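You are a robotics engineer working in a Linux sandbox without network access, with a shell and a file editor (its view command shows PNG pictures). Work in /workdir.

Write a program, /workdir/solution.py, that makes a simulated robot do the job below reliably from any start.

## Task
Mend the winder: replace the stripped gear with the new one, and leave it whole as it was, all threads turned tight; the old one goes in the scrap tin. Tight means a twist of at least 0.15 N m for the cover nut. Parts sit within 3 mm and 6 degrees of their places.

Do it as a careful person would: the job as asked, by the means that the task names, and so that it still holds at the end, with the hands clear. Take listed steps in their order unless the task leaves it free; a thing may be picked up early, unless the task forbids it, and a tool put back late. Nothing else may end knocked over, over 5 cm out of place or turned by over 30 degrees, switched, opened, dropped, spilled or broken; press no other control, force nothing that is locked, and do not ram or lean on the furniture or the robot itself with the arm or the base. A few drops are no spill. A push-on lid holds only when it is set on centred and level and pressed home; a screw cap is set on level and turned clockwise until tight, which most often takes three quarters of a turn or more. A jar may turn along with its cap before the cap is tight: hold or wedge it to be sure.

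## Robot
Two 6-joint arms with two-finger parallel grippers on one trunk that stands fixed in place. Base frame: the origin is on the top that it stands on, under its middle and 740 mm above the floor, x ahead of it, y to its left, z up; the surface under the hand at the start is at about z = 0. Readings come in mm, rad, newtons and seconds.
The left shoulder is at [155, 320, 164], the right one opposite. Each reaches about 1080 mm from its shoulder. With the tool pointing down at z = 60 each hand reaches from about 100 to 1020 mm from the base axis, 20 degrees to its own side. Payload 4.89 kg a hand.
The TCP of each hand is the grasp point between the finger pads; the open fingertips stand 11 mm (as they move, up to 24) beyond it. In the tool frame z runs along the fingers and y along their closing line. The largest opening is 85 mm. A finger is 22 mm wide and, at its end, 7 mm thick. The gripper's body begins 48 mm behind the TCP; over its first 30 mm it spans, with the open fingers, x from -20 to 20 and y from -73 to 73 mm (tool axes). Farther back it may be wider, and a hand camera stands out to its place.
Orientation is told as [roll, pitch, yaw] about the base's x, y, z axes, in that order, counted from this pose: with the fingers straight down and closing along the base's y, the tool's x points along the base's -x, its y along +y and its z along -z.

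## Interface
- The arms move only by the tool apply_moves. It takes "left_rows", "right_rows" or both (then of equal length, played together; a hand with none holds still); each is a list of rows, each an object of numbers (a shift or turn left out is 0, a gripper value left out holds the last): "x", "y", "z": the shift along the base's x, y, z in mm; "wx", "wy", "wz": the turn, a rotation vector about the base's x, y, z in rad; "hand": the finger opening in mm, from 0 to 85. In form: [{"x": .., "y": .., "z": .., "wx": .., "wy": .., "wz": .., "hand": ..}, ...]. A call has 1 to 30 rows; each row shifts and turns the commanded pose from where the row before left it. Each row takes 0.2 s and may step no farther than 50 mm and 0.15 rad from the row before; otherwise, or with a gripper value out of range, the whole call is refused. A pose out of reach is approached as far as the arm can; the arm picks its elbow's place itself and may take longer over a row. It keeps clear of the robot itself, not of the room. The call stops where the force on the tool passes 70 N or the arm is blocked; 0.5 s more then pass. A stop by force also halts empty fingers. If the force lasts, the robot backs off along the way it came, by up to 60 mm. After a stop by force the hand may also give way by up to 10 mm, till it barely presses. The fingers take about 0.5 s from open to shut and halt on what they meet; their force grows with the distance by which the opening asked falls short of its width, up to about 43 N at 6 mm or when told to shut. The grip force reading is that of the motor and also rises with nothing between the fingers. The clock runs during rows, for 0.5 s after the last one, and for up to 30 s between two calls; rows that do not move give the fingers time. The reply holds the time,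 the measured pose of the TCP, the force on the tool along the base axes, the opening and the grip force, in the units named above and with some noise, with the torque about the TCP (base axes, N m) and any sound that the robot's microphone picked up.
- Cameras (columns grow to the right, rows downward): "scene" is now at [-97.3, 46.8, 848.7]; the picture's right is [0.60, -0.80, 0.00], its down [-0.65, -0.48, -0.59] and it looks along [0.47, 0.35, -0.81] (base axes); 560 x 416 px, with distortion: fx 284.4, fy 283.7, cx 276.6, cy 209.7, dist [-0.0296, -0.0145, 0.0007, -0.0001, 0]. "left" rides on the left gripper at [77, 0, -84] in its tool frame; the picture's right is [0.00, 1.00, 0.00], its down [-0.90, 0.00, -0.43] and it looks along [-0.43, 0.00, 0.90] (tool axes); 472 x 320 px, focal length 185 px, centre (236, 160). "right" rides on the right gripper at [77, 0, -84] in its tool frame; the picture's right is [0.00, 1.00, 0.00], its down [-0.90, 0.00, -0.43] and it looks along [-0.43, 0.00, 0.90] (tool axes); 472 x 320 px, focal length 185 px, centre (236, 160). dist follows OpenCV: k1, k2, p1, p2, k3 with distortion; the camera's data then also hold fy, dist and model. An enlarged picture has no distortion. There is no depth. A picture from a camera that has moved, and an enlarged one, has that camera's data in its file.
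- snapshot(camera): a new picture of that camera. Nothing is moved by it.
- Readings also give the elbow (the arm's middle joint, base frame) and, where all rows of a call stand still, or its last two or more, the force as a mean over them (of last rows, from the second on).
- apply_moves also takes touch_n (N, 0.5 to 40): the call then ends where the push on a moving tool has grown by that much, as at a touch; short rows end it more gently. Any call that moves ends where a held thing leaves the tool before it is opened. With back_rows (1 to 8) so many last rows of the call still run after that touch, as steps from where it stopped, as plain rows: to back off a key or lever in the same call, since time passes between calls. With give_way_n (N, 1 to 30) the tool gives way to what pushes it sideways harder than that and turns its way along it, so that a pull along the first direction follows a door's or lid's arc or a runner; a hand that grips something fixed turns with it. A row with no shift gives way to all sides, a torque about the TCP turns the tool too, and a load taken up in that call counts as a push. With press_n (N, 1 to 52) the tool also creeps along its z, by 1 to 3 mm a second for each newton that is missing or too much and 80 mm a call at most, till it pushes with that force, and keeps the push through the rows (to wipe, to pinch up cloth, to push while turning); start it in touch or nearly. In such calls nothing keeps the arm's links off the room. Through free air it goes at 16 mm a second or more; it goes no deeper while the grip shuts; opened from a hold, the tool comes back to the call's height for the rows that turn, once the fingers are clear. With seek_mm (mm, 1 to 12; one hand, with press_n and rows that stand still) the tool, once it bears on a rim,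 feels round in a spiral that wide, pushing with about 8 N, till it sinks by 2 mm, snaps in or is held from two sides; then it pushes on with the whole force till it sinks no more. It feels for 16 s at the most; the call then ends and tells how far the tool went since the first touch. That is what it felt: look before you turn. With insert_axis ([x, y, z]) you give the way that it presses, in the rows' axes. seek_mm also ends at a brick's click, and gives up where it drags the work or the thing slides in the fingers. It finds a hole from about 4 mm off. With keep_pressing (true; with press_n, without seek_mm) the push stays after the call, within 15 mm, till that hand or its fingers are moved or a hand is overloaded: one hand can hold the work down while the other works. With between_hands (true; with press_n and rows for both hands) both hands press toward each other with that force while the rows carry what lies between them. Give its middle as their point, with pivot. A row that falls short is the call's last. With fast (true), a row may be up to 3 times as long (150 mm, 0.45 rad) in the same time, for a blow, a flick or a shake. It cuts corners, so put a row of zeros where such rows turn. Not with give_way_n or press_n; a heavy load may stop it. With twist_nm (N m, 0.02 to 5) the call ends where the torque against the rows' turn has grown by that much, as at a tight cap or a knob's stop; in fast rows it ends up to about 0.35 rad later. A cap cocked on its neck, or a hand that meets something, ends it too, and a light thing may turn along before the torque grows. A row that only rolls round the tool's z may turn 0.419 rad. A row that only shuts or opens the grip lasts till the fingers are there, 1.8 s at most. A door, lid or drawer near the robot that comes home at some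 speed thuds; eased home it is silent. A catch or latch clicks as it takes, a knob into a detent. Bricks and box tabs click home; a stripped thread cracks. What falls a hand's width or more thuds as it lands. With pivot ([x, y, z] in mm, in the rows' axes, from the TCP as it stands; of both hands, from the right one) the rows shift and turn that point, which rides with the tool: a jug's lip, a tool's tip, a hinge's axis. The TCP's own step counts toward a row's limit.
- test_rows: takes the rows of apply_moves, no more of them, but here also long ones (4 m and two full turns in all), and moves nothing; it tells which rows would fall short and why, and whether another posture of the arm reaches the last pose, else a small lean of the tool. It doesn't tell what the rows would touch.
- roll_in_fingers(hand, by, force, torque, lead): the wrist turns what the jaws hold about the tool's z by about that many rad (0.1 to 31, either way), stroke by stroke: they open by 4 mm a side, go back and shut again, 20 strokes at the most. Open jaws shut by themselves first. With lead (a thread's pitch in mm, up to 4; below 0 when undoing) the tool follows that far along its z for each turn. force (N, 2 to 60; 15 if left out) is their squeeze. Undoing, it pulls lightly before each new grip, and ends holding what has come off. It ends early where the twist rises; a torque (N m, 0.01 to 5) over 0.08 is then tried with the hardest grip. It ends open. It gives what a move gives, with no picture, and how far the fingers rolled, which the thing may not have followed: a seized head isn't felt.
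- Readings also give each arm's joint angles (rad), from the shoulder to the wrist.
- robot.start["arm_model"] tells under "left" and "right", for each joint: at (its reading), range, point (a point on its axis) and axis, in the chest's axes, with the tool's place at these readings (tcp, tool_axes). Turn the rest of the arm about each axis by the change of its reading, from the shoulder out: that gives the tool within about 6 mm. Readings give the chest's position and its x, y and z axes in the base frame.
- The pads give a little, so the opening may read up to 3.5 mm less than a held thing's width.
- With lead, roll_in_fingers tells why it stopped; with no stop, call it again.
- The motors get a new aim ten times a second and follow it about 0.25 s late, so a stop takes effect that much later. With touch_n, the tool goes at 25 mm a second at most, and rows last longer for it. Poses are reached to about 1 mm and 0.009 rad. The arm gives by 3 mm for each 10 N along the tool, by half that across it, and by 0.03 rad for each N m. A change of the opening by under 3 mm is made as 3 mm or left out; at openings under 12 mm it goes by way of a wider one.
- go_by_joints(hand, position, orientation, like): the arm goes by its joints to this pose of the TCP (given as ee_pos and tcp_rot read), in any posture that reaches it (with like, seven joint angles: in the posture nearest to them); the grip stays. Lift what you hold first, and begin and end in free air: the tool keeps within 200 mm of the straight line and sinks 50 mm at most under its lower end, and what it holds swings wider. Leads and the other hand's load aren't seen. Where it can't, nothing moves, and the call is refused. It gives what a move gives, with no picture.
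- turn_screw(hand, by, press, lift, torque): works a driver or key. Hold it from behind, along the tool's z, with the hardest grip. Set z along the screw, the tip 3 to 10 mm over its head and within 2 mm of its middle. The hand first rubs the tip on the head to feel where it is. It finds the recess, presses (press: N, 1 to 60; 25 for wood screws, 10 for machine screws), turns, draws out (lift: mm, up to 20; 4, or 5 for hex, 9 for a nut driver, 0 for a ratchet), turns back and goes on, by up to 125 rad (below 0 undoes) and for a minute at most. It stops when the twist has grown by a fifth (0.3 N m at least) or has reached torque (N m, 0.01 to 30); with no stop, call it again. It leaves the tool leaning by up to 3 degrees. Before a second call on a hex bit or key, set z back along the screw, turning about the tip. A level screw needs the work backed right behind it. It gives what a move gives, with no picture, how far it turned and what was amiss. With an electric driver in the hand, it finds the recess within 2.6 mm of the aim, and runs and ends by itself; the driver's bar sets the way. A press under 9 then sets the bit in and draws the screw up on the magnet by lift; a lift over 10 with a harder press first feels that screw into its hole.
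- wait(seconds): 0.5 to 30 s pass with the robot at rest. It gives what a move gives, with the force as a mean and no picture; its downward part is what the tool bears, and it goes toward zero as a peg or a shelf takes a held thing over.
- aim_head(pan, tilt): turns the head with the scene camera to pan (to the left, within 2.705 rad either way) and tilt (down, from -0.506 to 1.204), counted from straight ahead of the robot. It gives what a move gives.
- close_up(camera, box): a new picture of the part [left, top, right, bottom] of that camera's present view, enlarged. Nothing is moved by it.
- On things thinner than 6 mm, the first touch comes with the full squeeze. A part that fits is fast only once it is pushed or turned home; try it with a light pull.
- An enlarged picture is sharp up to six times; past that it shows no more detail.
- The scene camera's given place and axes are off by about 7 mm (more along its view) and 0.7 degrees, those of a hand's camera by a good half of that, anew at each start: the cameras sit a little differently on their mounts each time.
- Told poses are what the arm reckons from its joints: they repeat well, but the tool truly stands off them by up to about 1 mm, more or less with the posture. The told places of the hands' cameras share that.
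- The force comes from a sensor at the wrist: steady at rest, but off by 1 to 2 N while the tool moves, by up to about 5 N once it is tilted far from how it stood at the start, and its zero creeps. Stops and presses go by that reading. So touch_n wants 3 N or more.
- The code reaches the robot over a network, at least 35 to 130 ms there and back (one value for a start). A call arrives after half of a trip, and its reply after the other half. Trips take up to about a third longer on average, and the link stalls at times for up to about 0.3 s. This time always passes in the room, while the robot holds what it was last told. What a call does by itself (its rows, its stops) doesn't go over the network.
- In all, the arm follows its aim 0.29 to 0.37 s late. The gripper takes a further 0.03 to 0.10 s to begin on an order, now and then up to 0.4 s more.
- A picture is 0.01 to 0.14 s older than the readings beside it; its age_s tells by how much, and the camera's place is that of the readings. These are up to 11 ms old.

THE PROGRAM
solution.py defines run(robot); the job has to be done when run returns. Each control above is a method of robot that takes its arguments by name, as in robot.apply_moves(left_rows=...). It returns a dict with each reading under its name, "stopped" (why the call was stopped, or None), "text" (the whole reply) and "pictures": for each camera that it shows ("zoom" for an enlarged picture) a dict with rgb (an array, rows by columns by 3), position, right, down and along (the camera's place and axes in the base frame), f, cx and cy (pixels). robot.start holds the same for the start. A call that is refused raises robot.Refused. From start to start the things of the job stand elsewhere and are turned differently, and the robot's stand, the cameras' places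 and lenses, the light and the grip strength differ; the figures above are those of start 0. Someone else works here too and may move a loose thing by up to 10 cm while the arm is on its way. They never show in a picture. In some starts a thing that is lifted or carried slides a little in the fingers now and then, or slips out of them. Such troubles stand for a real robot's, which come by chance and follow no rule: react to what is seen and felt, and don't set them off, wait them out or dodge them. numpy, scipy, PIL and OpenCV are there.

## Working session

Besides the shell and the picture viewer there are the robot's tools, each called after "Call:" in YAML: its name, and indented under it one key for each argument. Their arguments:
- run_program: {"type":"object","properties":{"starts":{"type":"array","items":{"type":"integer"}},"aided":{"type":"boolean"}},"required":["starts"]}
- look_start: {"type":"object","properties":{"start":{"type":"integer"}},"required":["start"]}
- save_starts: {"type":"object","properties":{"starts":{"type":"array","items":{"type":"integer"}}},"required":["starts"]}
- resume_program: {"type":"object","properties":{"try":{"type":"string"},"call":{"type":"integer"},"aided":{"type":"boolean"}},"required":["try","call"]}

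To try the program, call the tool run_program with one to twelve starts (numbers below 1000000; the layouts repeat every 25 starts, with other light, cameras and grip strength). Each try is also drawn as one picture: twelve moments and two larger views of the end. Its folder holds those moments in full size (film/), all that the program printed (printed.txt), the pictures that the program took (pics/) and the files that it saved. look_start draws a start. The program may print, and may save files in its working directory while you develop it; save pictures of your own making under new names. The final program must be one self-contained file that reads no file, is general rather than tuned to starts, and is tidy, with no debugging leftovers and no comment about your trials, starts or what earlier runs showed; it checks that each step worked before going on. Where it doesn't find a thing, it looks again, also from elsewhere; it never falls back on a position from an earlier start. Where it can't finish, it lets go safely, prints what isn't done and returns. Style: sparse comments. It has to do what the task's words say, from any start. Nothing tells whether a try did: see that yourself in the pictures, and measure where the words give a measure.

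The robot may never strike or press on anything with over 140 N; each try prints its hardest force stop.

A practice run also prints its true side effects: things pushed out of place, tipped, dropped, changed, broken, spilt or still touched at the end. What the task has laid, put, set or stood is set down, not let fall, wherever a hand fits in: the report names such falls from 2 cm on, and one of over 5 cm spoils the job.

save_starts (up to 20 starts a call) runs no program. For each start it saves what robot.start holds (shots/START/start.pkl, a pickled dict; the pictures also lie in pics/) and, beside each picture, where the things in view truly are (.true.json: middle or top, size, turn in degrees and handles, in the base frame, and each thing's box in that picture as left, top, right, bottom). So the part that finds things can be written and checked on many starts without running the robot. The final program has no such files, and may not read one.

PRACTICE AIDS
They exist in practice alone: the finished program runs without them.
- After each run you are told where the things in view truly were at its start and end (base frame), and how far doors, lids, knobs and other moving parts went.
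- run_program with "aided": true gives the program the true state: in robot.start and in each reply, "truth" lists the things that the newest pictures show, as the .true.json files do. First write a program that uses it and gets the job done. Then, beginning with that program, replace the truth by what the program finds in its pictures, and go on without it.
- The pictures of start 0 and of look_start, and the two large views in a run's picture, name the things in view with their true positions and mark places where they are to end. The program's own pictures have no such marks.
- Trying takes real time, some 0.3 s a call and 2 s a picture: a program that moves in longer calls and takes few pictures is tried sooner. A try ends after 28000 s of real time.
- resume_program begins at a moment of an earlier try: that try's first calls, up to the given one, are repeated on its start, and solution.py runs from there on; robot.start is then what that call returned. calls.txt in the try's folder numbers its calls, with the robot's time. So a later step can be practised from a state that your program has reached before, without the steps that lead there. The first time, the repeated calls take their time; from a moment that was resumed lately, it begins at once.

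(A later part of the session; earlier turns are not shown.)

```bash
cd /workdir; cat dev/lib1.py; cat dev/e5.py; cat dev/pm.py
```

```text
import numpy as np, cv2, math, pickle
from scipy.spatial.transform import Rotation as Rot
np.set_printoptions(precision=2,suppress=True,linewidth=200)
DOWN=np.diag([-1.,1.,-1.])
def rot(rpy): return Rot.from_euler('xyz',rpy).as_matrix()
CNT=[0]
class Arm:
    def __init__(s,robot,side):
        s.robot=robot; s.side=side; s.r=robot.start
        s.c=s.p.copy(); s.yaw=float(s.g('tcp_rot')[2])
    def g(s,k): return np.array(s.r[s.side+'_'+k])
    @property
    def p(s): return s.g('ee_pos')
    @property
    def R(s): return rot(s.g('tcp_rot'))
    @property
    def q6(s): return float(s.g('joint angles')[6])
    def show(s,tag=''):
        ex=[l for l in s.r['text'].split('\n') if not l.startswith(('left_','right_','clock','chest','head pan','left joints','right joints','stopped in'))]
        print(tag,'t',s.r['clock'],'p',s.p,'e',(s.p-s.c).round(1),'rpy',np.round(s.g('tcp_rot'),3).tolist(),'F',s.g('force'),'Mz',s.g('moment')[2],'gap',s.g('finger_gap'),s.g('grasp_force'),(s.r['stopped'] or '')[:90].replace('stopped in ','').replace(' hand',''),ex or '')
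    def rows(s,rows,**k):
        for i in range(0,len(rows),30):
            s.r=s.robot.apply_moves(**{s.side+'_rows':rows[i:i+30]},**k)
        for r in rows:
            s.c=s.c+[r.get(a,0) for a in 'xyz']; s.yaw+=r.get('wz',0)
        return s.r
    def go(s,*ways,hand=None,still=0,step=49,**k):
        rows=[]; c=s.c; yaw=s.yaw
        for w in ways:
            d=np.array(w[:3],float)-c; dy=w[3]-yaw if len(w)>3 else 0
            n=max(1,math.ceil(np.linalg.norm(d)/step),math.ceil(abs(dy)/ROLL[0]))
            rows+=[dict(x=d[0]/n,y=d[1]/n,z=d[2]/n,wz=dy/n) for i in range(n)]
            c=c+d; yaw+=dy
        if hand is not None: rows[0]['hand']=hand
        return s.rows(rows+[{'x':0}]*still,**k)
    def fine(s,p,tol=.35):
        for i in range(3):
            e=np.array(p)-s.p
            if np.hypot(*e[:2])<tol: break
            s.rows([dict(x=e[0],y=e[1],z=-.3)])
    def touch(s,dz,n=4):
        k=max(1,math.ceil(abs(dz)/3)); s.rows([{'z':dz/k}]*k,touch_n=n)
        if s.r['stopped']: s.c[2]=s.p[2]
        return bool(s.r['stopped'])
    def grip(s,w): return s.rows([{'hand':w}])
    def keep(s,tag,r,key):
        CNT[0]+=1; p=dict(r['pictures'][key]); p.update(tcp=s.p,rpy=s.g('tcp_rot'),gap=s.g('finger_gap'),truth=r.get('truth'),tag=tag)
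        pickle.dump(p,open('v%03d_%s.pkl'%(CNT[0],tag),'wb')); s.truth=r.get('truth'); return p
    def snap(s,tag): return s.keep(tag,s.robot.snapshot(camera=s.side),s.side)
    def zoom(s,tag,P,z=4):
        Rt=s.R@DOWN; c=s.p+Rt@[77,0,-84]
        v=Rt.T@(np.array(P)-c)
        x,y,d=v[1],v@[-.904,0,-.428],v@[-.428,0,.904]
        u,v=236+185*x/d,160+185*y/d
        w,h=236/z,160/z
        u=min(max(u,w),472-w); v=min(max(v,h),320-h)
        return s.keep(tag,s.robot.close_up(camera=s.side,box=[u-w,v-h,u+w,v+h]),'zoom')
    def T(s,name,near=None,show=True):
        ts=[t for t in s.truth if t['name']==name and 'centre' in t]
        if not ts: print('   no',name); return None
        t=ts[0] if near is None else min(ts,key=lambda t:np.linalg.norm(np.array(t['centre'])[:2]-near[:2]))
        if show: print('   T',name,t['centre'],t['yaw'],t['tilt'])
        return np.array(t['centre'],float)
ROLL=[.149]
def truth(r,name): return [t for t in r['truth'] if t['name']==name and 'centre' in t]
H=math.pi/2
def run(robot):
    L=Arm(robot,'left'); R=Arm(robot,'right')
    w=truth(robot.start,'ball winder')[0]['centre']; X,Y=w[0],w[1]+15
    G=np.array(truth(robot.start,'gear')[0]['centre'])
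    R.go([400,-200,330])
    try:
        L.rows([dict(z=20,y=-20,wz=.3),dict(wz=-.3)]); ROLL[0]=.415; print('roll+move ok')
    except robot.Refused as e: print(e)
    L.go([X-20,Y,330]); L.snap('survey0')
    L.go([X,Y-40,330,H]); L.snap('survey1')
    L.go([X,Y+40,190,H]); L.snap('cal1'); L.zoom('cal1z',[X,Y,48],1.8)
    L.go([X+60,Y,190,0]); L.snap('cal0'); L.zoom('cal0z',[X,Y,48],1.8)
    L.go([X,Y-40,190,-H]); L.snap('cal2'); L.zoom('cal2z',[X,Y,48],1.8)
    L.go([X,Y+40,190],[X,Y+40,104],hand=55); L.grip(0); L.show('core')
    tilt=.55; ax=np.array([0,math.sin(tilt),-math.cos(tilt)])
    tip=np.array([X,Y-7,66+4.])
    tgt=tip-24*ax
    d=tgt-ax*90-R.c; n=math.ceil(np.linalg.norm(d)/49)
    R.rows([dict(x=d[0]/n,y=d[1]/n,z=d[2]/n,wx=tilt/n,hand=0)]*n); R.go(tgt+[0,0,6]); R.show('R over')
    R.touch(-14,5); R.show('R touch')
    R.rows([{'z':-5},{'z':0},{'z':0}]); R.show('R press')
    L.r=R.r; L.snap('hold'); robot.snapshot(camera='scene')
    for i in range(6):
        L.rows([{'z':2}]*2); L.show('pull'); print('    RF',L.r['right_force'])
        if 'pop' in L.r['text']: break
    R.go(R.c+[0,0,10],tgt-ax*90); R.rows([dict(x=-d[0]/n,y=-d[1]/n,z=-d[2]/n,wx=-tilt/n)]*n)
    L.r=R.r
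    L.go([X,Y+40,135]); L.snap('coreheld'); L.zoom('coreheldz',L.p+[0,0,-20],2); L.T('winding core'); L.T('ball winder')
    spots=[np.array(p) for p in ([X+130,Y+20],[X-130,Y-60],[X+130,Y-60],[X-130,Y-140],[X+130,Y-140],[X+60,Y-215],[X-40,Y-215],[X+130,Y-215]) if np.linalg.norm(p-G[:2])>90]
    cs=min([np.array(p) for p in ([X+60,Y-300],[X-60,Y-300],[X+130,Y-330])if np.linalg.norm(p-G[:2])>100],key=lambda p:-p[1])
    L.go([X+60,Y-20,150],[*cs,150],[*cs,58]); L.touch(-12); L.show('core down'); L.grip(60); L.go([*cs,150]); L.snap('coreset'); L.T('winding core')
    for k,sx in enumerate((54,-54)):
        L.go([X+sx+40,Y,135,0],hand=38); L.snap('nut'); L.zoom('nutz',[X+sx,Y,68],6); N=L.T('cover nut',np.array([X+sx,Y]))
        y0=L.yaw-L.q6-2.88
        L.go([N[0],N[1],100,y0],[N[0],N[1],77]); L.fine([N[0],N[1],77]); L.show('at nut')
        for i in range(9):
            L.rows([{'hand':0 if i==0 else 23}]+[{'wz':.41,'z':.082}]*14); L.show('stroke')
            if i>=4:
                z=L.c[2]
                if not L.touch(5,5): L.show('free'); break
                L.show('held'); L.rows([{'z':z-L.c[2]}])
            L.rows([{'hand':34}]+[{'wz':-.41}]*14)
        L.go([N[0],N[1],112]); L.go([N[0],N[1],112,0]); L.snap('nutheld'); L.zoom('nutheldz',L.p+[0,0,-8],5); L.T('cover nut',L.p); L.zoom('studz',[N[0],N[1],57],6)
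        s=spots[k]
        L.go([*s,115],[*s,33]); L.touch(-12); L.show('nut down'); L.grip(40); L.go([*s,120]); L.snap('nutset'); L.zoom('nutsetz',[*s,20],6); L.T('cover nut',s)
    L.go([X,Y+10,140,H],hand=35); L.snap('cover'); L.zoom('coverz',[X,Y+10,48],2); C=L.T('gear cover'); X,Y=C[0],C[1]-17
    L.go([X,Y-7,100],[X,Y-7,76]); L.show('at tab'); L.grip(0); L.show('tab'); L.snap('covergrip')
    L.go([X,Y-7,106],step=15); L.show('lift'); L.snap('coverheld'); L.T('gear cover')
    vs=max([np.array(p) for p in ([X-80,Y-215],[X+70,Y-215],[X,Y-215])],key=lambda p:min(np.linalg.norm(p-q) for q in (G[:2],spots[0],spots[1],cs)))
    L.go([X,Y-7,120],[*vs,120],[*vs,40]); L.touch(-14); L.show('cover down'); L.grip(35); L.go([*vs,130]); L.snap('coverset'); L.T('gear cover')
    L.go([X,Y+40,120]); L.snap('old'); L.zoom('oldz',[X,Y,35],3.5); L.T('stripped gear')
    L.go([X,Y,100],[X,Y,58]); L.show('at hub'); L.grip(0); L.show('hub'); L.go([X,Y,110],step=15); L.show('lift'); L.snap('oldheld'); L.zoom('oldheldz',L.p+[0,0,-25],3); L.T('stripped gear')
    L.go([X,Y+60,150]); L.snap('pin'); L.zoom('pinz',[X,Y,35],4)
    L.go([G[0]+40,G[1],150,0]); L.snap('new'); L.zoom('newz',[G[0],G[1],15],5); L.T('gear')
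import sys,cv2,numpy as np,glob,pickle
def load(pat): return [(f,pickle.load(open(f,'rb'))) for f in sorted(glob.glob('/workdir/runs/'+pat+'.pkl'))]
def sheet(ims,cols=3,scale=1,out='/workdir/pics/a.png'):
    o=[]
    for n,im in ims:
        im=cv2.resize(im,(int(472*scale),int(320*scale)),interpolation=cv2.INTER_AREA).copy()
        cv2.putText(im,n,(3,14),0,.45,(0,255,255),1); o.append(im)
    while len(o)%cols: o.append(np.zeros_like(o[0]))
    cv2.imwrite(out,np.vstack([np.hstack(o[i:i+cols]) for i in range(0,len(o),cols)]))
def name(f): return f.split('/')[-2].split('_')[1][5:]+':'+f.split('/')[-1][1:-4]
if __name__=='__main__':
    d=sys.argv[1]; fs=[]
    for t in sys.argv[2].split(','): fs+=load(d+'/v*_'+t)
    sheet([(name(f),p['rgb'][:,:,::-1]) for f,p in fs],int(sys.argv[3]) if len(sys.argv)>3 else 3,float(sys.argv[4]) if len(sys.argv)>4 else 1,*sys.argv[5:6])
```

```bash
cd /workdir; cat dev/vcore.py; cat dev/dims.py; cat dev/e6.py; nproc; free -g
```

```text
import math
import cv2
import numpy as np
from scipy.spatial.transform import Rotation

UP = np.array([0.0, 0.0, 1.0])
TEAL, RED, AMBER = (-1, 0.3, 0.7), (1, -1, 0), (1, 0, -1)
LIGHT, DARK = (0.3, 0.35, 0.35), (-0.33, -0.33, -0.33)
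HALF = [0.5]

def turn(vector):
    return Rotation.from_rotvec(vector).as_matrix()

def spin(yaw):
    c, s = math.cos(yaw), math.sin(yaw)
    return np.array([[c, -s, 0], [s, c, 0], [0, 0, 1.0]])

class View:
    def __init__(self, picture, mount=np.zeros(6)):
        self.rgb = picture["rgb"].astype(np.float32)
        self.told_axes = np.column_stack([picture[k] for k in ("right", "down", "along")])
        self.told_place = np.array(picture["position"], float)
        self.f = np.array([picture["f"], picture.get("fy", picture["f"])])
        self.centre = np.array([picture["cx"], picture["cy"]]) - HALF[0]
        self.soft = cv2.GaussianBlur(self.rgb, (0, 0), 0.8)
        self.remount(mount)
    def remount(self, mount):
        self.axes = self.told_axes @ turn(mount[:3] / 200)
        self.place = self.told_place + self.told_axes @ mount[3:]
    def project(self, points):
        q = (points - self.place) @ self.axes
        return q[..., :2] / np.maximum(q[..., 2:], 1.0) * self.f + self.centre
    def hit(self, pixels, z):
        q = (np.asarray(pixels, float) - self.centre) / self.f
        ray = np.concatenate([q, np.ones_like(q[..., :1])], -1) @ self.axes.T
        return self.place + ray * (z - self.place[2]) / np.minimum(ray[..., 2:], -1e-3)
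    def sample(self, pixels):
        p = pixels.astype(np.float32)
        return cv2.remap(self.soft, p[..., 0], p[..., 1], cv2.INTER_LINEAR, borderMode=cv2.BORDER_REPLICATE)
    def inside(self, pixels, margin=2):
        h, w = self.rgb.shape[:2]
        return (pixels[..., 0] > margin) & (pixels[..., 0] < w - 1 - margin) & (pixels[..., 1] > margin) & (pixels[..., 1] < h - 1 - margin)

def edges(points, normals, tint, drop):
    """Rows of: point, outward normal, colour weights, height of the side wall below the point."""
    n = len(points)
    return np.column_stack([points, normals, np.tile(tint, (n, 1)), np.full(n, drop)])

def ring(radius, z, tint, at=(0, 0), drop=0.0, n=60, lobes=0, depth=0.0, hole=False):
    a = np.arange(n) * 2 * np.pi / n
    r = radius + depth * np.cos(lobes * a)
    b = a + np.arctan(depth * lobes * np.sin(lobes * a) / r)
    points = np.column_stack([at[0] + r * np.cos(a), at[1] + r * np.sin(a), np.full(n, z)])
    normals = np.column_stack([np.cos(b), np.sin(b), np.zeros(n)])
    return edges(points, -normals if hole else normals, tint, drop)

def box(x0, x1, y0, y1, z, tint, drop=0.0, n=30, margin=4.0):
    sides = []
    for a, b, normal in (((x0, y0), (x1, y0), (0, -1)), ((x0, y1), (x1, y1), (0, 1)),
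                         ((x0, y0), (x0, y1), (-1, 0)), ((x1, y0), (x1, y1), (1, 0))):
        a, b = np.array([*a, z], float), np.array([*b, z], float)
        length = np.linalg.norm(b - a)
        t = np.linspace(margin, length - margin, n)[:, None] / length
        sides.append(edges(a + t * (b - a), np.tile([*normal, 0], (len(t), 1)), tint, drop))
    return np.vstack(sides)

def outline(model, view, p, R):
    """Model points on the visible outline (object frame) and which of them are usable."""
    eye = (view.place - p) @ R
    facing = np.sum((eye - model[:, :3]) * model[:, 3:6], 1) > 0
    drop = model[:, 9]
    points = model[:, :3] - np.outer(np.where(facing, np.maximum(drop, 0), 0), UP)
    return points, ~(facing & (drop < 0)), facing

def match(view, model, p, R, reach):
    points, usable, facing = outline(model, view, p, R)
    world = points @ R.T + p
    normals = model[:, 3:6] @ R.T
    uv = view.project(world)
    along = view.project(world + np.cross(R[:, 2], normals) * 0.2) - uv
    across = np.column_stack([along[:, 1], -along[:, 0]])
    across /= np.linalg.norm(across, axis=1, keepdims=True) + 1e-9
    out = np.sum((view.project(world + normals * 0.2) - uv) * across, 1)
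    across *= np.sign(out)[:, None]
    scale = view.f[0] / np.maximum((world - view.place) @ view.axes[:, 2], 1)
    span = np.maximum(reach * scale, 2.0)
    step = np.maximum(span / 12, 0.5)
    k = np.arange(-14, 15)
    offsets = step[:, None] * k
    line = uv[:, None] + offsets[..., None] * across[:, None]
    side = np.column_stack([-across[:, 1], across[:, 0]])[:, None]
    colour = (view.sample(line) + view.sample(line + side) + view.sample(line - side)) / 3
    profile = np.einsum("nkc,nc->nk", colour, model[:, 6:9])
    fall = profile[:, :-2] - profile[:, 2:]
    offsets = offsets[:, 1:-1]
    allowed = np.abs(offsets[:, 1:-1]) <= span[:, None]
    peak = (fall[:, 1:-1] >= fall[:, :-2]) & (fall[:, 1:-1] >= fall[:, 2:]) & allowed
    best = np.argmax(np.where(peak, fall[:, 1:-1] * (1 - 0.4 * (offsets[:, 1:-1] / span[:, None]) ** 2), -1), 1) + 1
    i = np.arange(len(uv))
    a, b, c = fall[i, best - 1], fall[i, best], fall[i, best + 1]
    shift = offsets[i, best] + step * np.clip(0.5 * (a - c) / np.minimum(a - 2 * b + c, -1e-6), -1, 1)
    strength = np.where(peak[i, best - 1], b / np.minimum(2 * step, 2.5), 0)
    usable &= view.inside(uv, 3)
    return points, uv + shift[:, None] * across, across / scale[:, None], usable, usable & (strength > 2.0), np.minimum(strength / 8, 1), facing
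import sys; sys.path.insert(0,'/workdir/dev')
from vcore import *; from pm import *
from scipy.optimize import least_squares
np.set_printoptions(precision=2,suppress=True,linewidth=200)
D0=dict(bx=70,by0=-150,by1=90,bz=18,bd=16,cx=68,cy0=-21,cy1=56,fr=28,fz=55,tr=15,tz=129,nr=12.9,nd=.6,nz=66.5,pr=2.6,pz=38,wr=54)
def model(D):
    return np.vstack([box(-D['bx'],D['bx'],D['by0'],D['by1'],D['bz'],TEAL,D['bd'],45),box(-D['cx'],D['cx'],D['cy0'],D['cy1'],48,LIGHT,-1,30),
      ring(D['fr'],D['fz'],RED,(0,40),-1),ring(D['nr'],D['nz'],DARK,(54,0),-1,80,10,D['nd']),ring(D['nr'],D['nz'],DARK,(-54,0),-1,80,10,D['nd']),ring(D['pr'],D['pz'],LIGHT,(0,-80),0,16)])
def draw(v,m,p,R,reach=1):
    pts,tg,nn,us,ok,w,_=match(v,m,p,R,reach); uv=v.project(pts@R.T+p)
    im=cv2.resize(v.rgb[:,:,::-1].astype(np.uint8),None,fx=2,fy=2,interpolation=cv2.INTER_CUBIC)
    for u,o,s in zip(uv,ok,us):
        if s: cv2.circle(im,(int((u[0]*2+.5)*16),int((u[1]*2+.5)*16)),16,(0,255,0) if o else (0,0,255),-1,cv2.LINE_AA,4)
    return im
if __name__=='__main__':
  HALF[0]=float(sys.argv[1])
  S={0:(310,250),1:(310,200),2:(260,250),4:(310,200)}
  V={s:[View(p) for f,p in load(f'010_start{s}/v00[1-8]*')] for s in S}
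  keys=[k for k in D0 if k not in('tr','tz','wr')]
  x=np.r_[np.concatenate([np.r_[np.zeros(6),S[s],0,0] for s in S]),[D0[k] for k in keys]]; x0=x.copy()
  def un(x,i): 
    a=x[10*i:10*i+10]; return a[:6],np.array([a[6],a[7],a[9]]),spin(a[8]/100)
  for it,reach in enumerate([10,6,4,2.5,1.5,1.2,1.2]):
    m=model(dict(D0,**dict(zip(keys,x[40:])))); M=[]
    for i,s in enumerate(S):
        mo,p,R=un(x,i)
        for v in V[s]:
            v.remount(mo); M.append((i,v,match(v,m,p,R,reach)))
    def res(x,raw=False):
        m=model(dict(D0,**dict(zip(keys,x[40:])))); o=[]
        for i,v,(pts,tg,nn,us,ok,w,fc) in M:
            mo,p,R=un(x,i); v.remount(mo)
            P=m[:,:3]-np.outer(np.where(fc,np.maximum(m[:,9],0),0),UP)
            o.append((np.sum((v.project(P@R.T+p)-tg)*nn,1)*(1 if raw else w*min(1,v.f[0]/ (v.place[2])))) [ok])
        if raw: return o
        sig=np.r_[np.tile([2,2,2,5,5,5,5,5,1,.01],4),np.full(len(keys),3 if it>1 else .05)]
        return np.r_[np.concatenate(o),(x-x0)/sig*.3]
    x=least_squares(res,x,loss='cauchy',f_scale=reach/5,max_nfev=6).x
  print(x[:40].reshape(4,10)); print({k:round(v,2) for k,v in zip(keys,x[40:])})
  print(np.array([np.median(np.abs(r)) for r in res(x,True)]).reshape(4,-1))
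  mo,p,R=un(x,1); m=model(dict(D0,**dict(zip(keys,x[40:]))))
  for v in V[1]: v.remount(mo)
  sheet([('',draw(V[1][i],m,p,R)) for i in (0,3,5,7)],2,1.6)
import re
def run(robot):
    L=Arm(robot,'left'); R=Arm(robot,'right')
    def ok(A,p,yaw,zt=200):
        d=np.array(p)-A.c
        t=robot.test_rows(**{A.side+'_rows':[dict(z=zt-A.c[2],wz=yaw-A.yaw),dict(x=d[0],y=d[1]),dict(z=p[2]-zt)]})
        if not hasattr(ok,'k'): ok.k=1; print([k for k in t])
        t=t['text']
        if 'every row' in t: return '.'
        rows=re.search(r'row ([\d, ]+)\(',t).group(1)
        return ('B' if 'body' in t else 'J') if '3' in rows else 'b'
    yaws=np.arange(-3,3.01,.5)
    for p in [(206,250,76),(206,250,130),(260,250,58),(260,290,104),(256,250,76),(82,195,36),(142,258,36),(176,161,36),(117,106,36),(149,106,36),(105,27,36),(116,-29,36),(228,450,40),(242,415,40),(250,402,40),(200,420,40),(160,220,36),(130,180,28)]:
        print(p,''.join(ok(L,p,y) for y in yaws))
    for p in [(82,195,36),(142,258,36),(105,27,36),(116,-29,36),(206,250,76)]:
        print('R',p,''.join(ok(R,p,y) for y in yaws[::2]))
    N=np.array([364.3,152.])
    y0=L.yaw-L.q6-2.88
    L.go([*N,82]); L.rows([{'wz':(y0-L.yaw)/8}]*8); L.show('at')
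    L.rows([{'hand':23}]+[{'wz':.41,'z':.082}]*14); L.rows([{'hand':34}]+[{'wz':-.41}]*14); L.rows([{'hand':23}]+[{'wz':.41,'z':.082}]*14)
    print('stopped',L.touch(5,5)); L.rows([{'z':8}]); L.show('off'); L.snap('a'); L.T('cover nut',N)
    L.rows([{'x':1}]); L.touch(-20); L.show('touch'); L.snap('a'); L.T('cover nut',N)
    L.rows([{'z':-1.5},{'z':0},{'z':0}]); L.show('press'); L.snap('a'); L.T('cover nut',N)
    for i in range(4):
        L.rows([{'wz':-.41,'z':-.082}]*(3 if i<2 else 4),twist_nm=.2); L.show('on'); L.snap('a'); L.T('cover nut',N)
    for i in range(4):
        L.rows([{'hand':34}]+[{'wz':.41}]*14)
        L.rows([{'hand':23}]+[{'wz':-.41,'z':-.082}]*14,twist_nm=.2); L.show('stroke'); L.snap('a'); L.T('cover nut',N)
    L.rows([{'hand':34}]+[{'wz':.41}]*14); L.grip(0)
    L.rows([{'wz':-.2,'z':-.04}]*28,twist_nm=.12); L.show('slow'); L.snap('a'); L.T('cover nut',N)
    if L.q6<-1.5: L.rows([{'hand':34}]+[{'wz':.41}]*7); L.grip(0)
    for i in range(14):
        L.rows([{'wz':-.1},{'z':0},{'z':0}]); L.show('tight'); 
        if i%3==2: L.snap('a'); L.T('cover nut',N)
    L.T('ball winder')
2
               total        used        free      shared  buff/cache   available
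Mem:               3           0           3           0           0           3
Swap:              0           0           0
```

```bash
cd /workdir; python3 dev/pm.py 010_start1 survey0,survey1,cal1,cal1z,cal0,cal0z,cal2,cal2z,hold 3 1; ls runs/010_start1 | head -60; cat all_truth.txt | head -30
```

```text
calls.txt
film
film.png
pics
printed.txt
solution.py
v001_survey0.pkl
v002_survey1.pkl
v003_cal1.pkl
v004_cal1z.pkl
v005_cal0.pkl
v006_cal0z.pkl
v007_cal2.pkl
v008_cal2z.pkl
v009_hold.pkl
v010_coreheld.pkl
v011_coreheldz.pkl
v012_coreset.pkl
v013_nut.pkl
v014_nutz.pkl
v015_nutheld.pkl
v016_nutheldz.pkl
v017_studz.pkl
v018_nutset.pkl
v019_nutsetz.pkl
v020_nut.pkl
v021_nutz.pkl
v022_nutheld.pkl
v023_nutheldz.pkl
v024_studz.pkl
v025_nutset.pkl
v026_nutsetz.pkl
v027_cover.pkl
v028_coverz.pkl
v029_covergrip.pkl
v030_coverheld.pkl
v031_coverset.pkl
v032_old.pkl
v033_oldz.pkl
v034_oldheld.pkl
v035_oldheldz.pkl
v036_pin.pkl
v037_pinz.pkl
v038_new.pkl
v039_newz.pkl
== 0 [436.9, 591.6, 370.9] [472.1, 50.1, 290.1] [0.642, 0.937]
    ball winder [310.0, 235.0, 55.0] [271.0, 140.0, 111.0] -90.0 [0.0, 111.0]
    cover nut [256.0, 250.0, 58.0] [27.0, 26.0, 20.0] -90.0 [48.0, 68.0]
    cover nut [364.0, 250.0, 58.0] [27.0, 26.0, 20.0] -90.0 [48.0, 68.0]
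    crank wheel [310.0, 170.0, 46.0] [109.0, 109.0, 52.0] -90.0 [20.0, 72.0]
    gear [363.0, 36.0, 11.0] [49.0, 49.0, 22.0] 36.0 [0.0, 22.0]
    gear cover [310.0, 267.0, 55.0] [77.0, 136.0, 23.0] -90.0 [43.0, 66.0]
    leaflet [632.0, 275.0, 133.0] [420.0, 193.0, 265.0] -92.0 [0.0, 265.0]
    practice yarn [690.0, 600.0, 44.0] [83.0, 120.0, 87.0] -76.0 [0.0, 87.0]
    scrap tin [346.0, 542.0, 12.0] [120.0, 100.0, 24.0] -62.0 [0.0, 24.0]
    spares box [690.0, 790.0, 60.0] [170.0, 115.0, 120.0] -86.0 [0.0, 120.0]
    spindle pinion [310.0, 290.0, 43.0] [29.0, 28.0, 46.0] -90.0 [20.0, 66.0]
    stripped gear [310.0, 250.0, 31.0] [49.0, 49.0, 22.0] -90.0 [20.0, 42.0]
    winding core [310.0, 290.0, 91.0] [56.0, 56.0, 78.0] -90.0 [52.0, 130.0]
== 1 [533.6, 598.9, 380.2] [475.4, 1.4, 297.9] [0.756, 1.11]
    ball winder [310.0, 185.0, 55.0] [271.0, 140.0, 111.0] -90.0 [0.0, 111.0]
    cover nut [256.0, 200.0, 58.0] [27.0, 26.0, 20.0] -90.0 [48.0, 68.0]
    cover nut [364.0, 200.0, 58.0] [27.0, 26.0, 20.0] -90.0 [48.0, 68.0]
    crank wheel [310.0, 120.0, 46.0] [109.0, 109.0, 52.0] -90.0 [20.0, 72.0]
    gear [452.0, 129.0, 11.0] [49.0, 49.0, 22.0] -147.0 [0.0, 22.0]
    gear cover [310.0, 217.0, 55.0] [77.0, 136.0, 23.0] -90.0 [43.0, 66.0]
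    leaflet [639.0, 132.0, 133.0] [420.0, 193.0, 265.0] -88.0 [0.0, 265.0]
    practice yarn [690.0, 550.0, 44.0] [83.0, 120.0, 87.0] -76.0 [0.0, 87.0]
    scrap tin [316.0, 507.0, 12.0] [120.0, 100.0, 24.0] -118.0 [0.0, 24.0]
    spares box [690.0, 740.0, 60.0] [170.0, 115.0, 120.0] -86.0 [0.0, 120.0]
    stripped gear [310.0, 200.0, 31.0] [49.0, 49.0, 22.0] -90.0 [20.0, 42.0]
    winding core [310.0, 240.0, 91.0] [56.0, 56.0, 78.0] -90.0 [52.0, 130.0]
== 2 [384.3, 456.4, 361.6] [383.9, 55.5, 336.7] [0.538, 1.037]
    ball winder [260.0, 235.0, 55.0] [271.0, 140.0, 111.0] -90.0 [0.0, 111.0]
    cover nut [206.0, 250.0, 58.0] [27.0, 26.0, 20.0] -90.0 [48.0, 68.0]
```

View /workdir/pics/a.png

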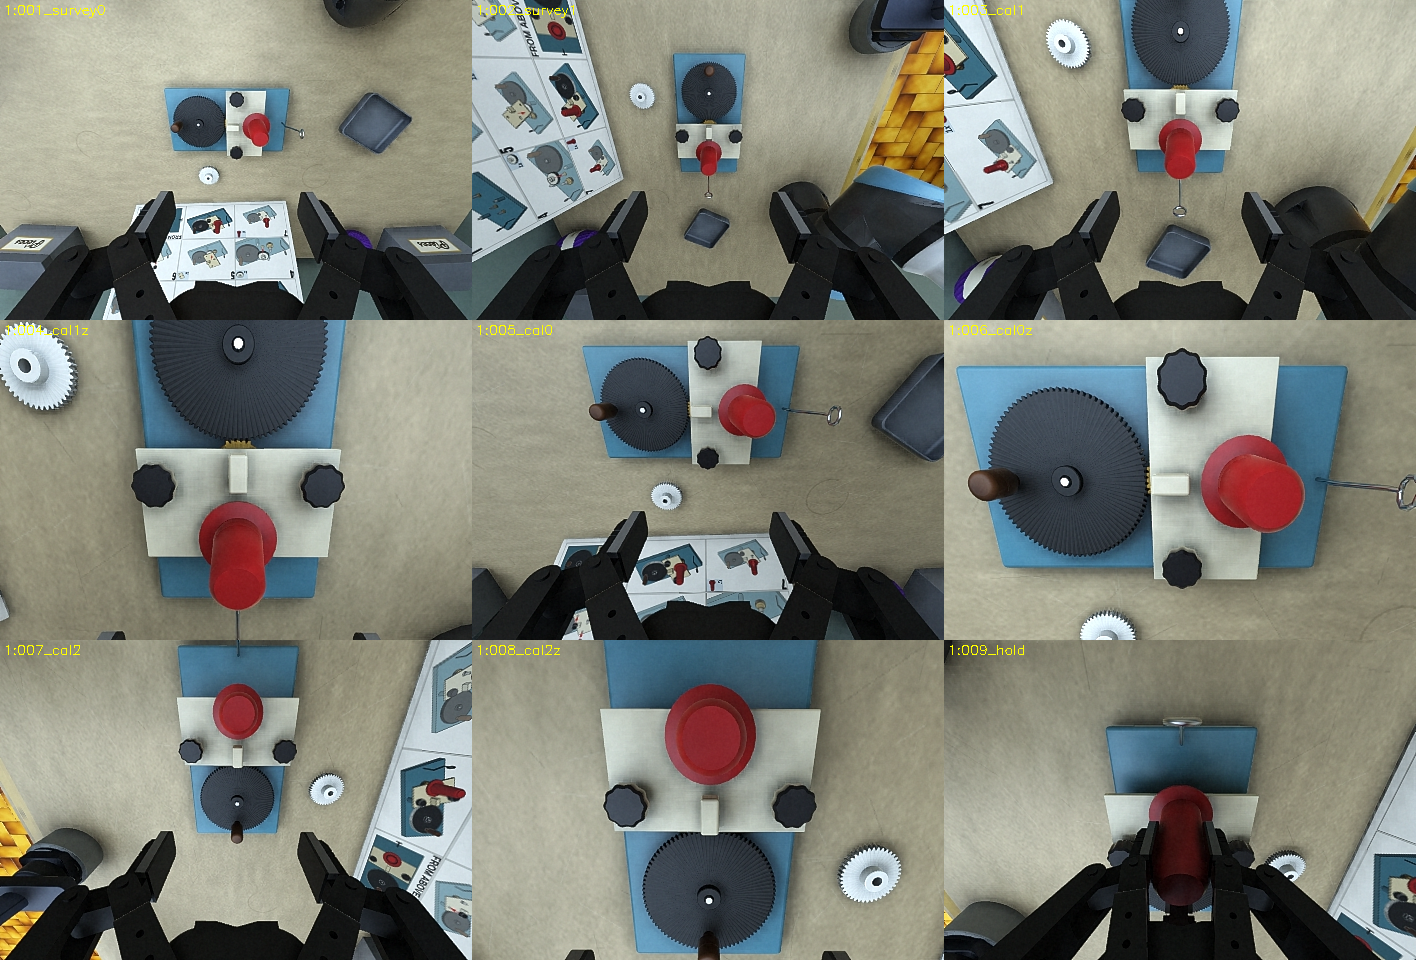

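```bash
cd /workdir; python3 dev/pm.py 010_start1 coreheld,coreheldz,coreset,nutheld,nutheldz,studz,nutsetz 4 0.85; python3 dev/pm.py 010_start1 cover,coverz,covergrip,coverheld,coverset,old,oldz,oldheld,oldheldz,pin,pinz,newz 4 0.85 pics/b.png; cat runs/010_start1/printed.txt | cut -c1-190 | head -90 | tail -50
```

```text
R over t 23.3 p [308.9 180.9  95.2] e [-1.1  0.4 -1.3] rpy [0.553, -0.002, -0.002] F [0.1 0.3 1.5] Mz 0.03 gap 0.0 34.5  
R touch t 24.9 p [309.1 180.8  88.7] e [-0.9  0.3  0. ] rpy [0.551, -0.003, -0.002] F [0.5 0.2 2.1] Mz 0.04 gap 0.0 34.1 row 5 (right): the force on the tool changed by as much as was asked;
R press t 26.2 p [309.1 180.6  88.6] e [-0.9  0.1  4.9] rpy [0.557, -0.005, -0.002] F [-1.4 -1.5 12.7] Mz 0.03 gap 0.0 34.6  
pull t 27.6 p [309.4 241.2 105.3] e [-0.6  1.2 -2.7] rpy [0.002, 0.0, -1.571] F [ 1.9  0.2 -9. ] Mz 0.0 gap 33.1 42.8  
    RF [-1.4, -1.5, 12.7]
pull t 28.8 p [309.4 241.3 112.6] e [-0.6  1.3  0.6] rpy [0.002, 0.001, -1.571] F [ 0.3  0.5 -0.8] Mz 0.0 gap 33.1 43.1  ['heard: pop']
    RF [-1.6, -1.3, 12.5]
   T winding core [309.0, 240.0, 123.0] -90.0 0
   T ball winder [310.0, 185.0, 55.0] -90.0 0
core down t 38.0 p [369.5 -98.6  51.9] e [-0.5  1.4  0. ] rpy [0.0, 0.001, -1.571] F [ 0.3 -0.2  0.8] Mz 0.02 gap 33.1 42.4 row 4 (left): the force on the tool changed by as much as was aske
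   T winding core [369.0, -100.0, 39.0] -90.0 0
   T cover nut [364.0, 200.0, 58.0] -90.0 0
at nut t 52.0 p [364.6 199.7  75. ] e [-0.3  1.  -1.1] rpy [0.003, 0.003, -3.11] F [0.2 0.3 0.3] Mz 0.02 gap 37.7 0.0  
stroke t 56.4 p [364.6 199.6  76.1] e [-0.3  0.9 -1.1] rpy [0.004, 0.006, 2.629] F [ 0.9  0.7 -0.6] Mz -0.03 gap 26.7 42.5  
stroke t 64.4 p [364.6 199.6  77.8] e [-0.3  0.9 -0.6] rpy [0.003, 0.004, 2.628] F [0.2 0.7 0. ] Mz -0.02 gap 26.7 16.4  
stroke t 72.3 p [364.4 199.8  79.1] e [-0.5  1.1 -0.4] rpy [0.005, 0.0, 2.625] F [-0.5  0.6 -0.2] Mz 0.0 gap 26.7 20.5  
stroke t 81.2 p [364.5 199.8  80.2] e [-0.4  1.1 -0.5] rpy [0.0, 0.005, 2.627] F [ 1.2  0.5 -1.4] Mz -0.01 gap 26.4 20.4  
stroke t 90.0 p [364.4 199.9  81.6] e [-0.5  1.2 -0.2] rpy [0.004, 0.004, 2.627] F [ 0.8  0.1 -2. ] Mz 0.0 gap 25.5 16.9  
held t 91.2 p [364.4 199.9  81.6] e [-0.5  1.2  0. ] rpy [0.004, 0.004, 2.628] F [-0.1  0.3 -0.5] Mz 0.03 gap 25.5 16.6 row 2 (left): the force on the tool changed by as much as was asked; t
stroke t 100.3 p [364.5 200.   83.3] e [-0.4  1.3  0.3] rpy [0.005, 0.003, 2.625] F [ 0.3  0.6 -1.1] Mz 0.01 gap 26.1 19.8  
free t 101.5 p [364.5 199.8  88.1] e [-0.4  1.1  0.1] rpy [0.005, 0.003, 2.623] F [-0.3 -0.3 -1.1] Mz 0.02 gap 26.1 20.6  
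   T cover nut [364.0, 201.0, 95.0] -70.0 0
nut down t 110.2 p [440. 221.  28.] e [0. 1. 0.] rpy [0.002, 0.005, 0.0] F [0.2 0.7 0. ] Mz 0.03 gap 25.5 20.7 row 4 (left): the force on the tool changed by as much as was asked; the c 
   T cover nut [440.0, 221.0, 10.0] -70.0 0
   T cover nut [256.0, 200.0, 58.0] -90.0 0
at nut t 122.6 p [256.2 200.6  75.3] e [-0.1  1.5 -0.8] rpy [0.0, -0.002, 3.081] F [ 0.1  0.3 -1.1] Mz 0.03 gap 37.1 0.0  
stroke t 126.6 p [255.9 199.9  76.7] e [-0.4  0.8 -0.5] rpy [0.005, 0.0, 2.536] F [ 0.7 -0.3 -2.7] Mz -0.01 gap 26.7 43.0  
stroke t 134.5 p [256.3 200.   78.1] e [-0.   0.9 -0.3] rpy [0.004, 0.002, 2.538] F [-0.5  0.2 -0.4] Mz -0.02 gap 26.4 16.9  
stroke t 143.3 p [256.2 200.1  79.6] e [-0.1  1.   0.1] rpy [0.002, 0.0, 2.534] F [ 0.7 -0.4 -1.7] Mz -0.02 gap 26.1 20.1  
stroke t 152.4 p [256.5 199.9  81.4] e [0.2 0.8 0.7] rpy [0.005, 0.003, 2.539] F [ 1.7 -2.1 -1.1] Mz -0.01 gap 25.5 17.0  
stroke t 160.5 p [256.  200.1  82.4] e [-0.3  1.   0.6] rpy [0.005, 0.001, 2.538] F [ 0.   0.3 -0.6] Mz -0.03 gap 25.5 19.2  
held t 161.7 p [256.  200.1  82.4] e [-0.3  1.   0. ] rpy [0.005, 0.001, 2.538] F [-0.3  0.1 -1.3] Mz 0.01 gap 25.5 18.8 row 2 (left): the force on the tool changed by as much as was asked; 
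stroke t 170.5 p [256.3 200.3  82.9] e [-0.   1.2 -0.1] rpy [0.002, 0.001, 2.536] F [-0.2  0.1 -1.1] Mz 0.01 gap 25.5 20.1  
free t 171.7 p [256.  200.5  88.6] e [-0.3  1.4  0.6] rpy [0.002, 0.001, 2.536] F [ 0.1  0.3 -1.2] Mz 0.01 gap 25.5 20.6  
   T cover nut [256.0, 201.0, 94.0] -71.0 0
nut down t 180.4 p [180.  141.   28.3] e [0. 1. 0.] rpy [0.0, 0.004, 0.0] F [ 0.1  0.  -0.1] Mz 0.03 gap 25.5 19.7 row 4 (left): the force on the tool changed by as much as was asked; the c 
   T cover nut [180.0, 141.0, 10.0] -71.0 0
   T gear cover [310.0, 218.0, 54.0] -90.0 1
at tab t 187.3 p [309.1 195.5  76.3] e [-0.9  1.5  0.3] rpy [0.004, 0.003, 1.569] F [ 0.1 -0.1 -0.3] Mz 0.03 gap 35.1 0.1  
tab t 188.5 p [309.2 195.5  76.3] e [-0.8  1.5  0.3] rpy [0.002, 0.005, 1.569] F [ 0.2 -0.1 -0.2] Mz 0.03 gap 11.9 42.6  
lift t 189.8 p [309.5 196.1 106.4] e [-0.5  2.1  0.4] rpy [0.003, 0.005, 1.567] F [-0.3  0.2 -2. ] Mz 0.02 gap 11.9 42.6  
   T gear cover [310.0, 218.0, 84.0] -90.0 1
cover down t 193.8 p [229.3 -12.1  33.9] e [-0.7  1.9  0. ] rpy [0.006, 0.0, 1.567] F [ 0.5 -0.2 -1.6] Mz 0.03 gap 11.9 42.4 row 5 (left): the force on the tool changed by as much as was ask
   T gear cover [230.0, 10.0, 12.0] -90.0 0
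   T stripped gear [310.0, 200.0, 31.0] -90.0 0
at hub t 199.7 p [308.8 202.6  58.1] e [-1.2  1.6  0.1] rpy [0.005, 0.0, 1.567] F [-0.4  0.1 -0.4] Mz 0.03 gap 34.8 0.0  
hub t 200.8 p [309.5 202.7  58.3] e [-0.5  1.7  0.3] rpy [0.004, 0.002, 1.569] F [ 2.2 -0.6  0.2] Mz 0.04 gap 18.8 42.0  
lift t 202.4 p [309.4 202.9 109.3] e [-0.6  1.9 -0.7] rpy [0.005, 0.0, 1.568] F [ 0.1  0.1 -1.3] Mz 0.02 gap 18.8 42.8  
   T stripped gear [309.0, 200.0, 82.0] -90.0 0
   T gear [452.0, 129.0, 11.0] -147.0 0
```

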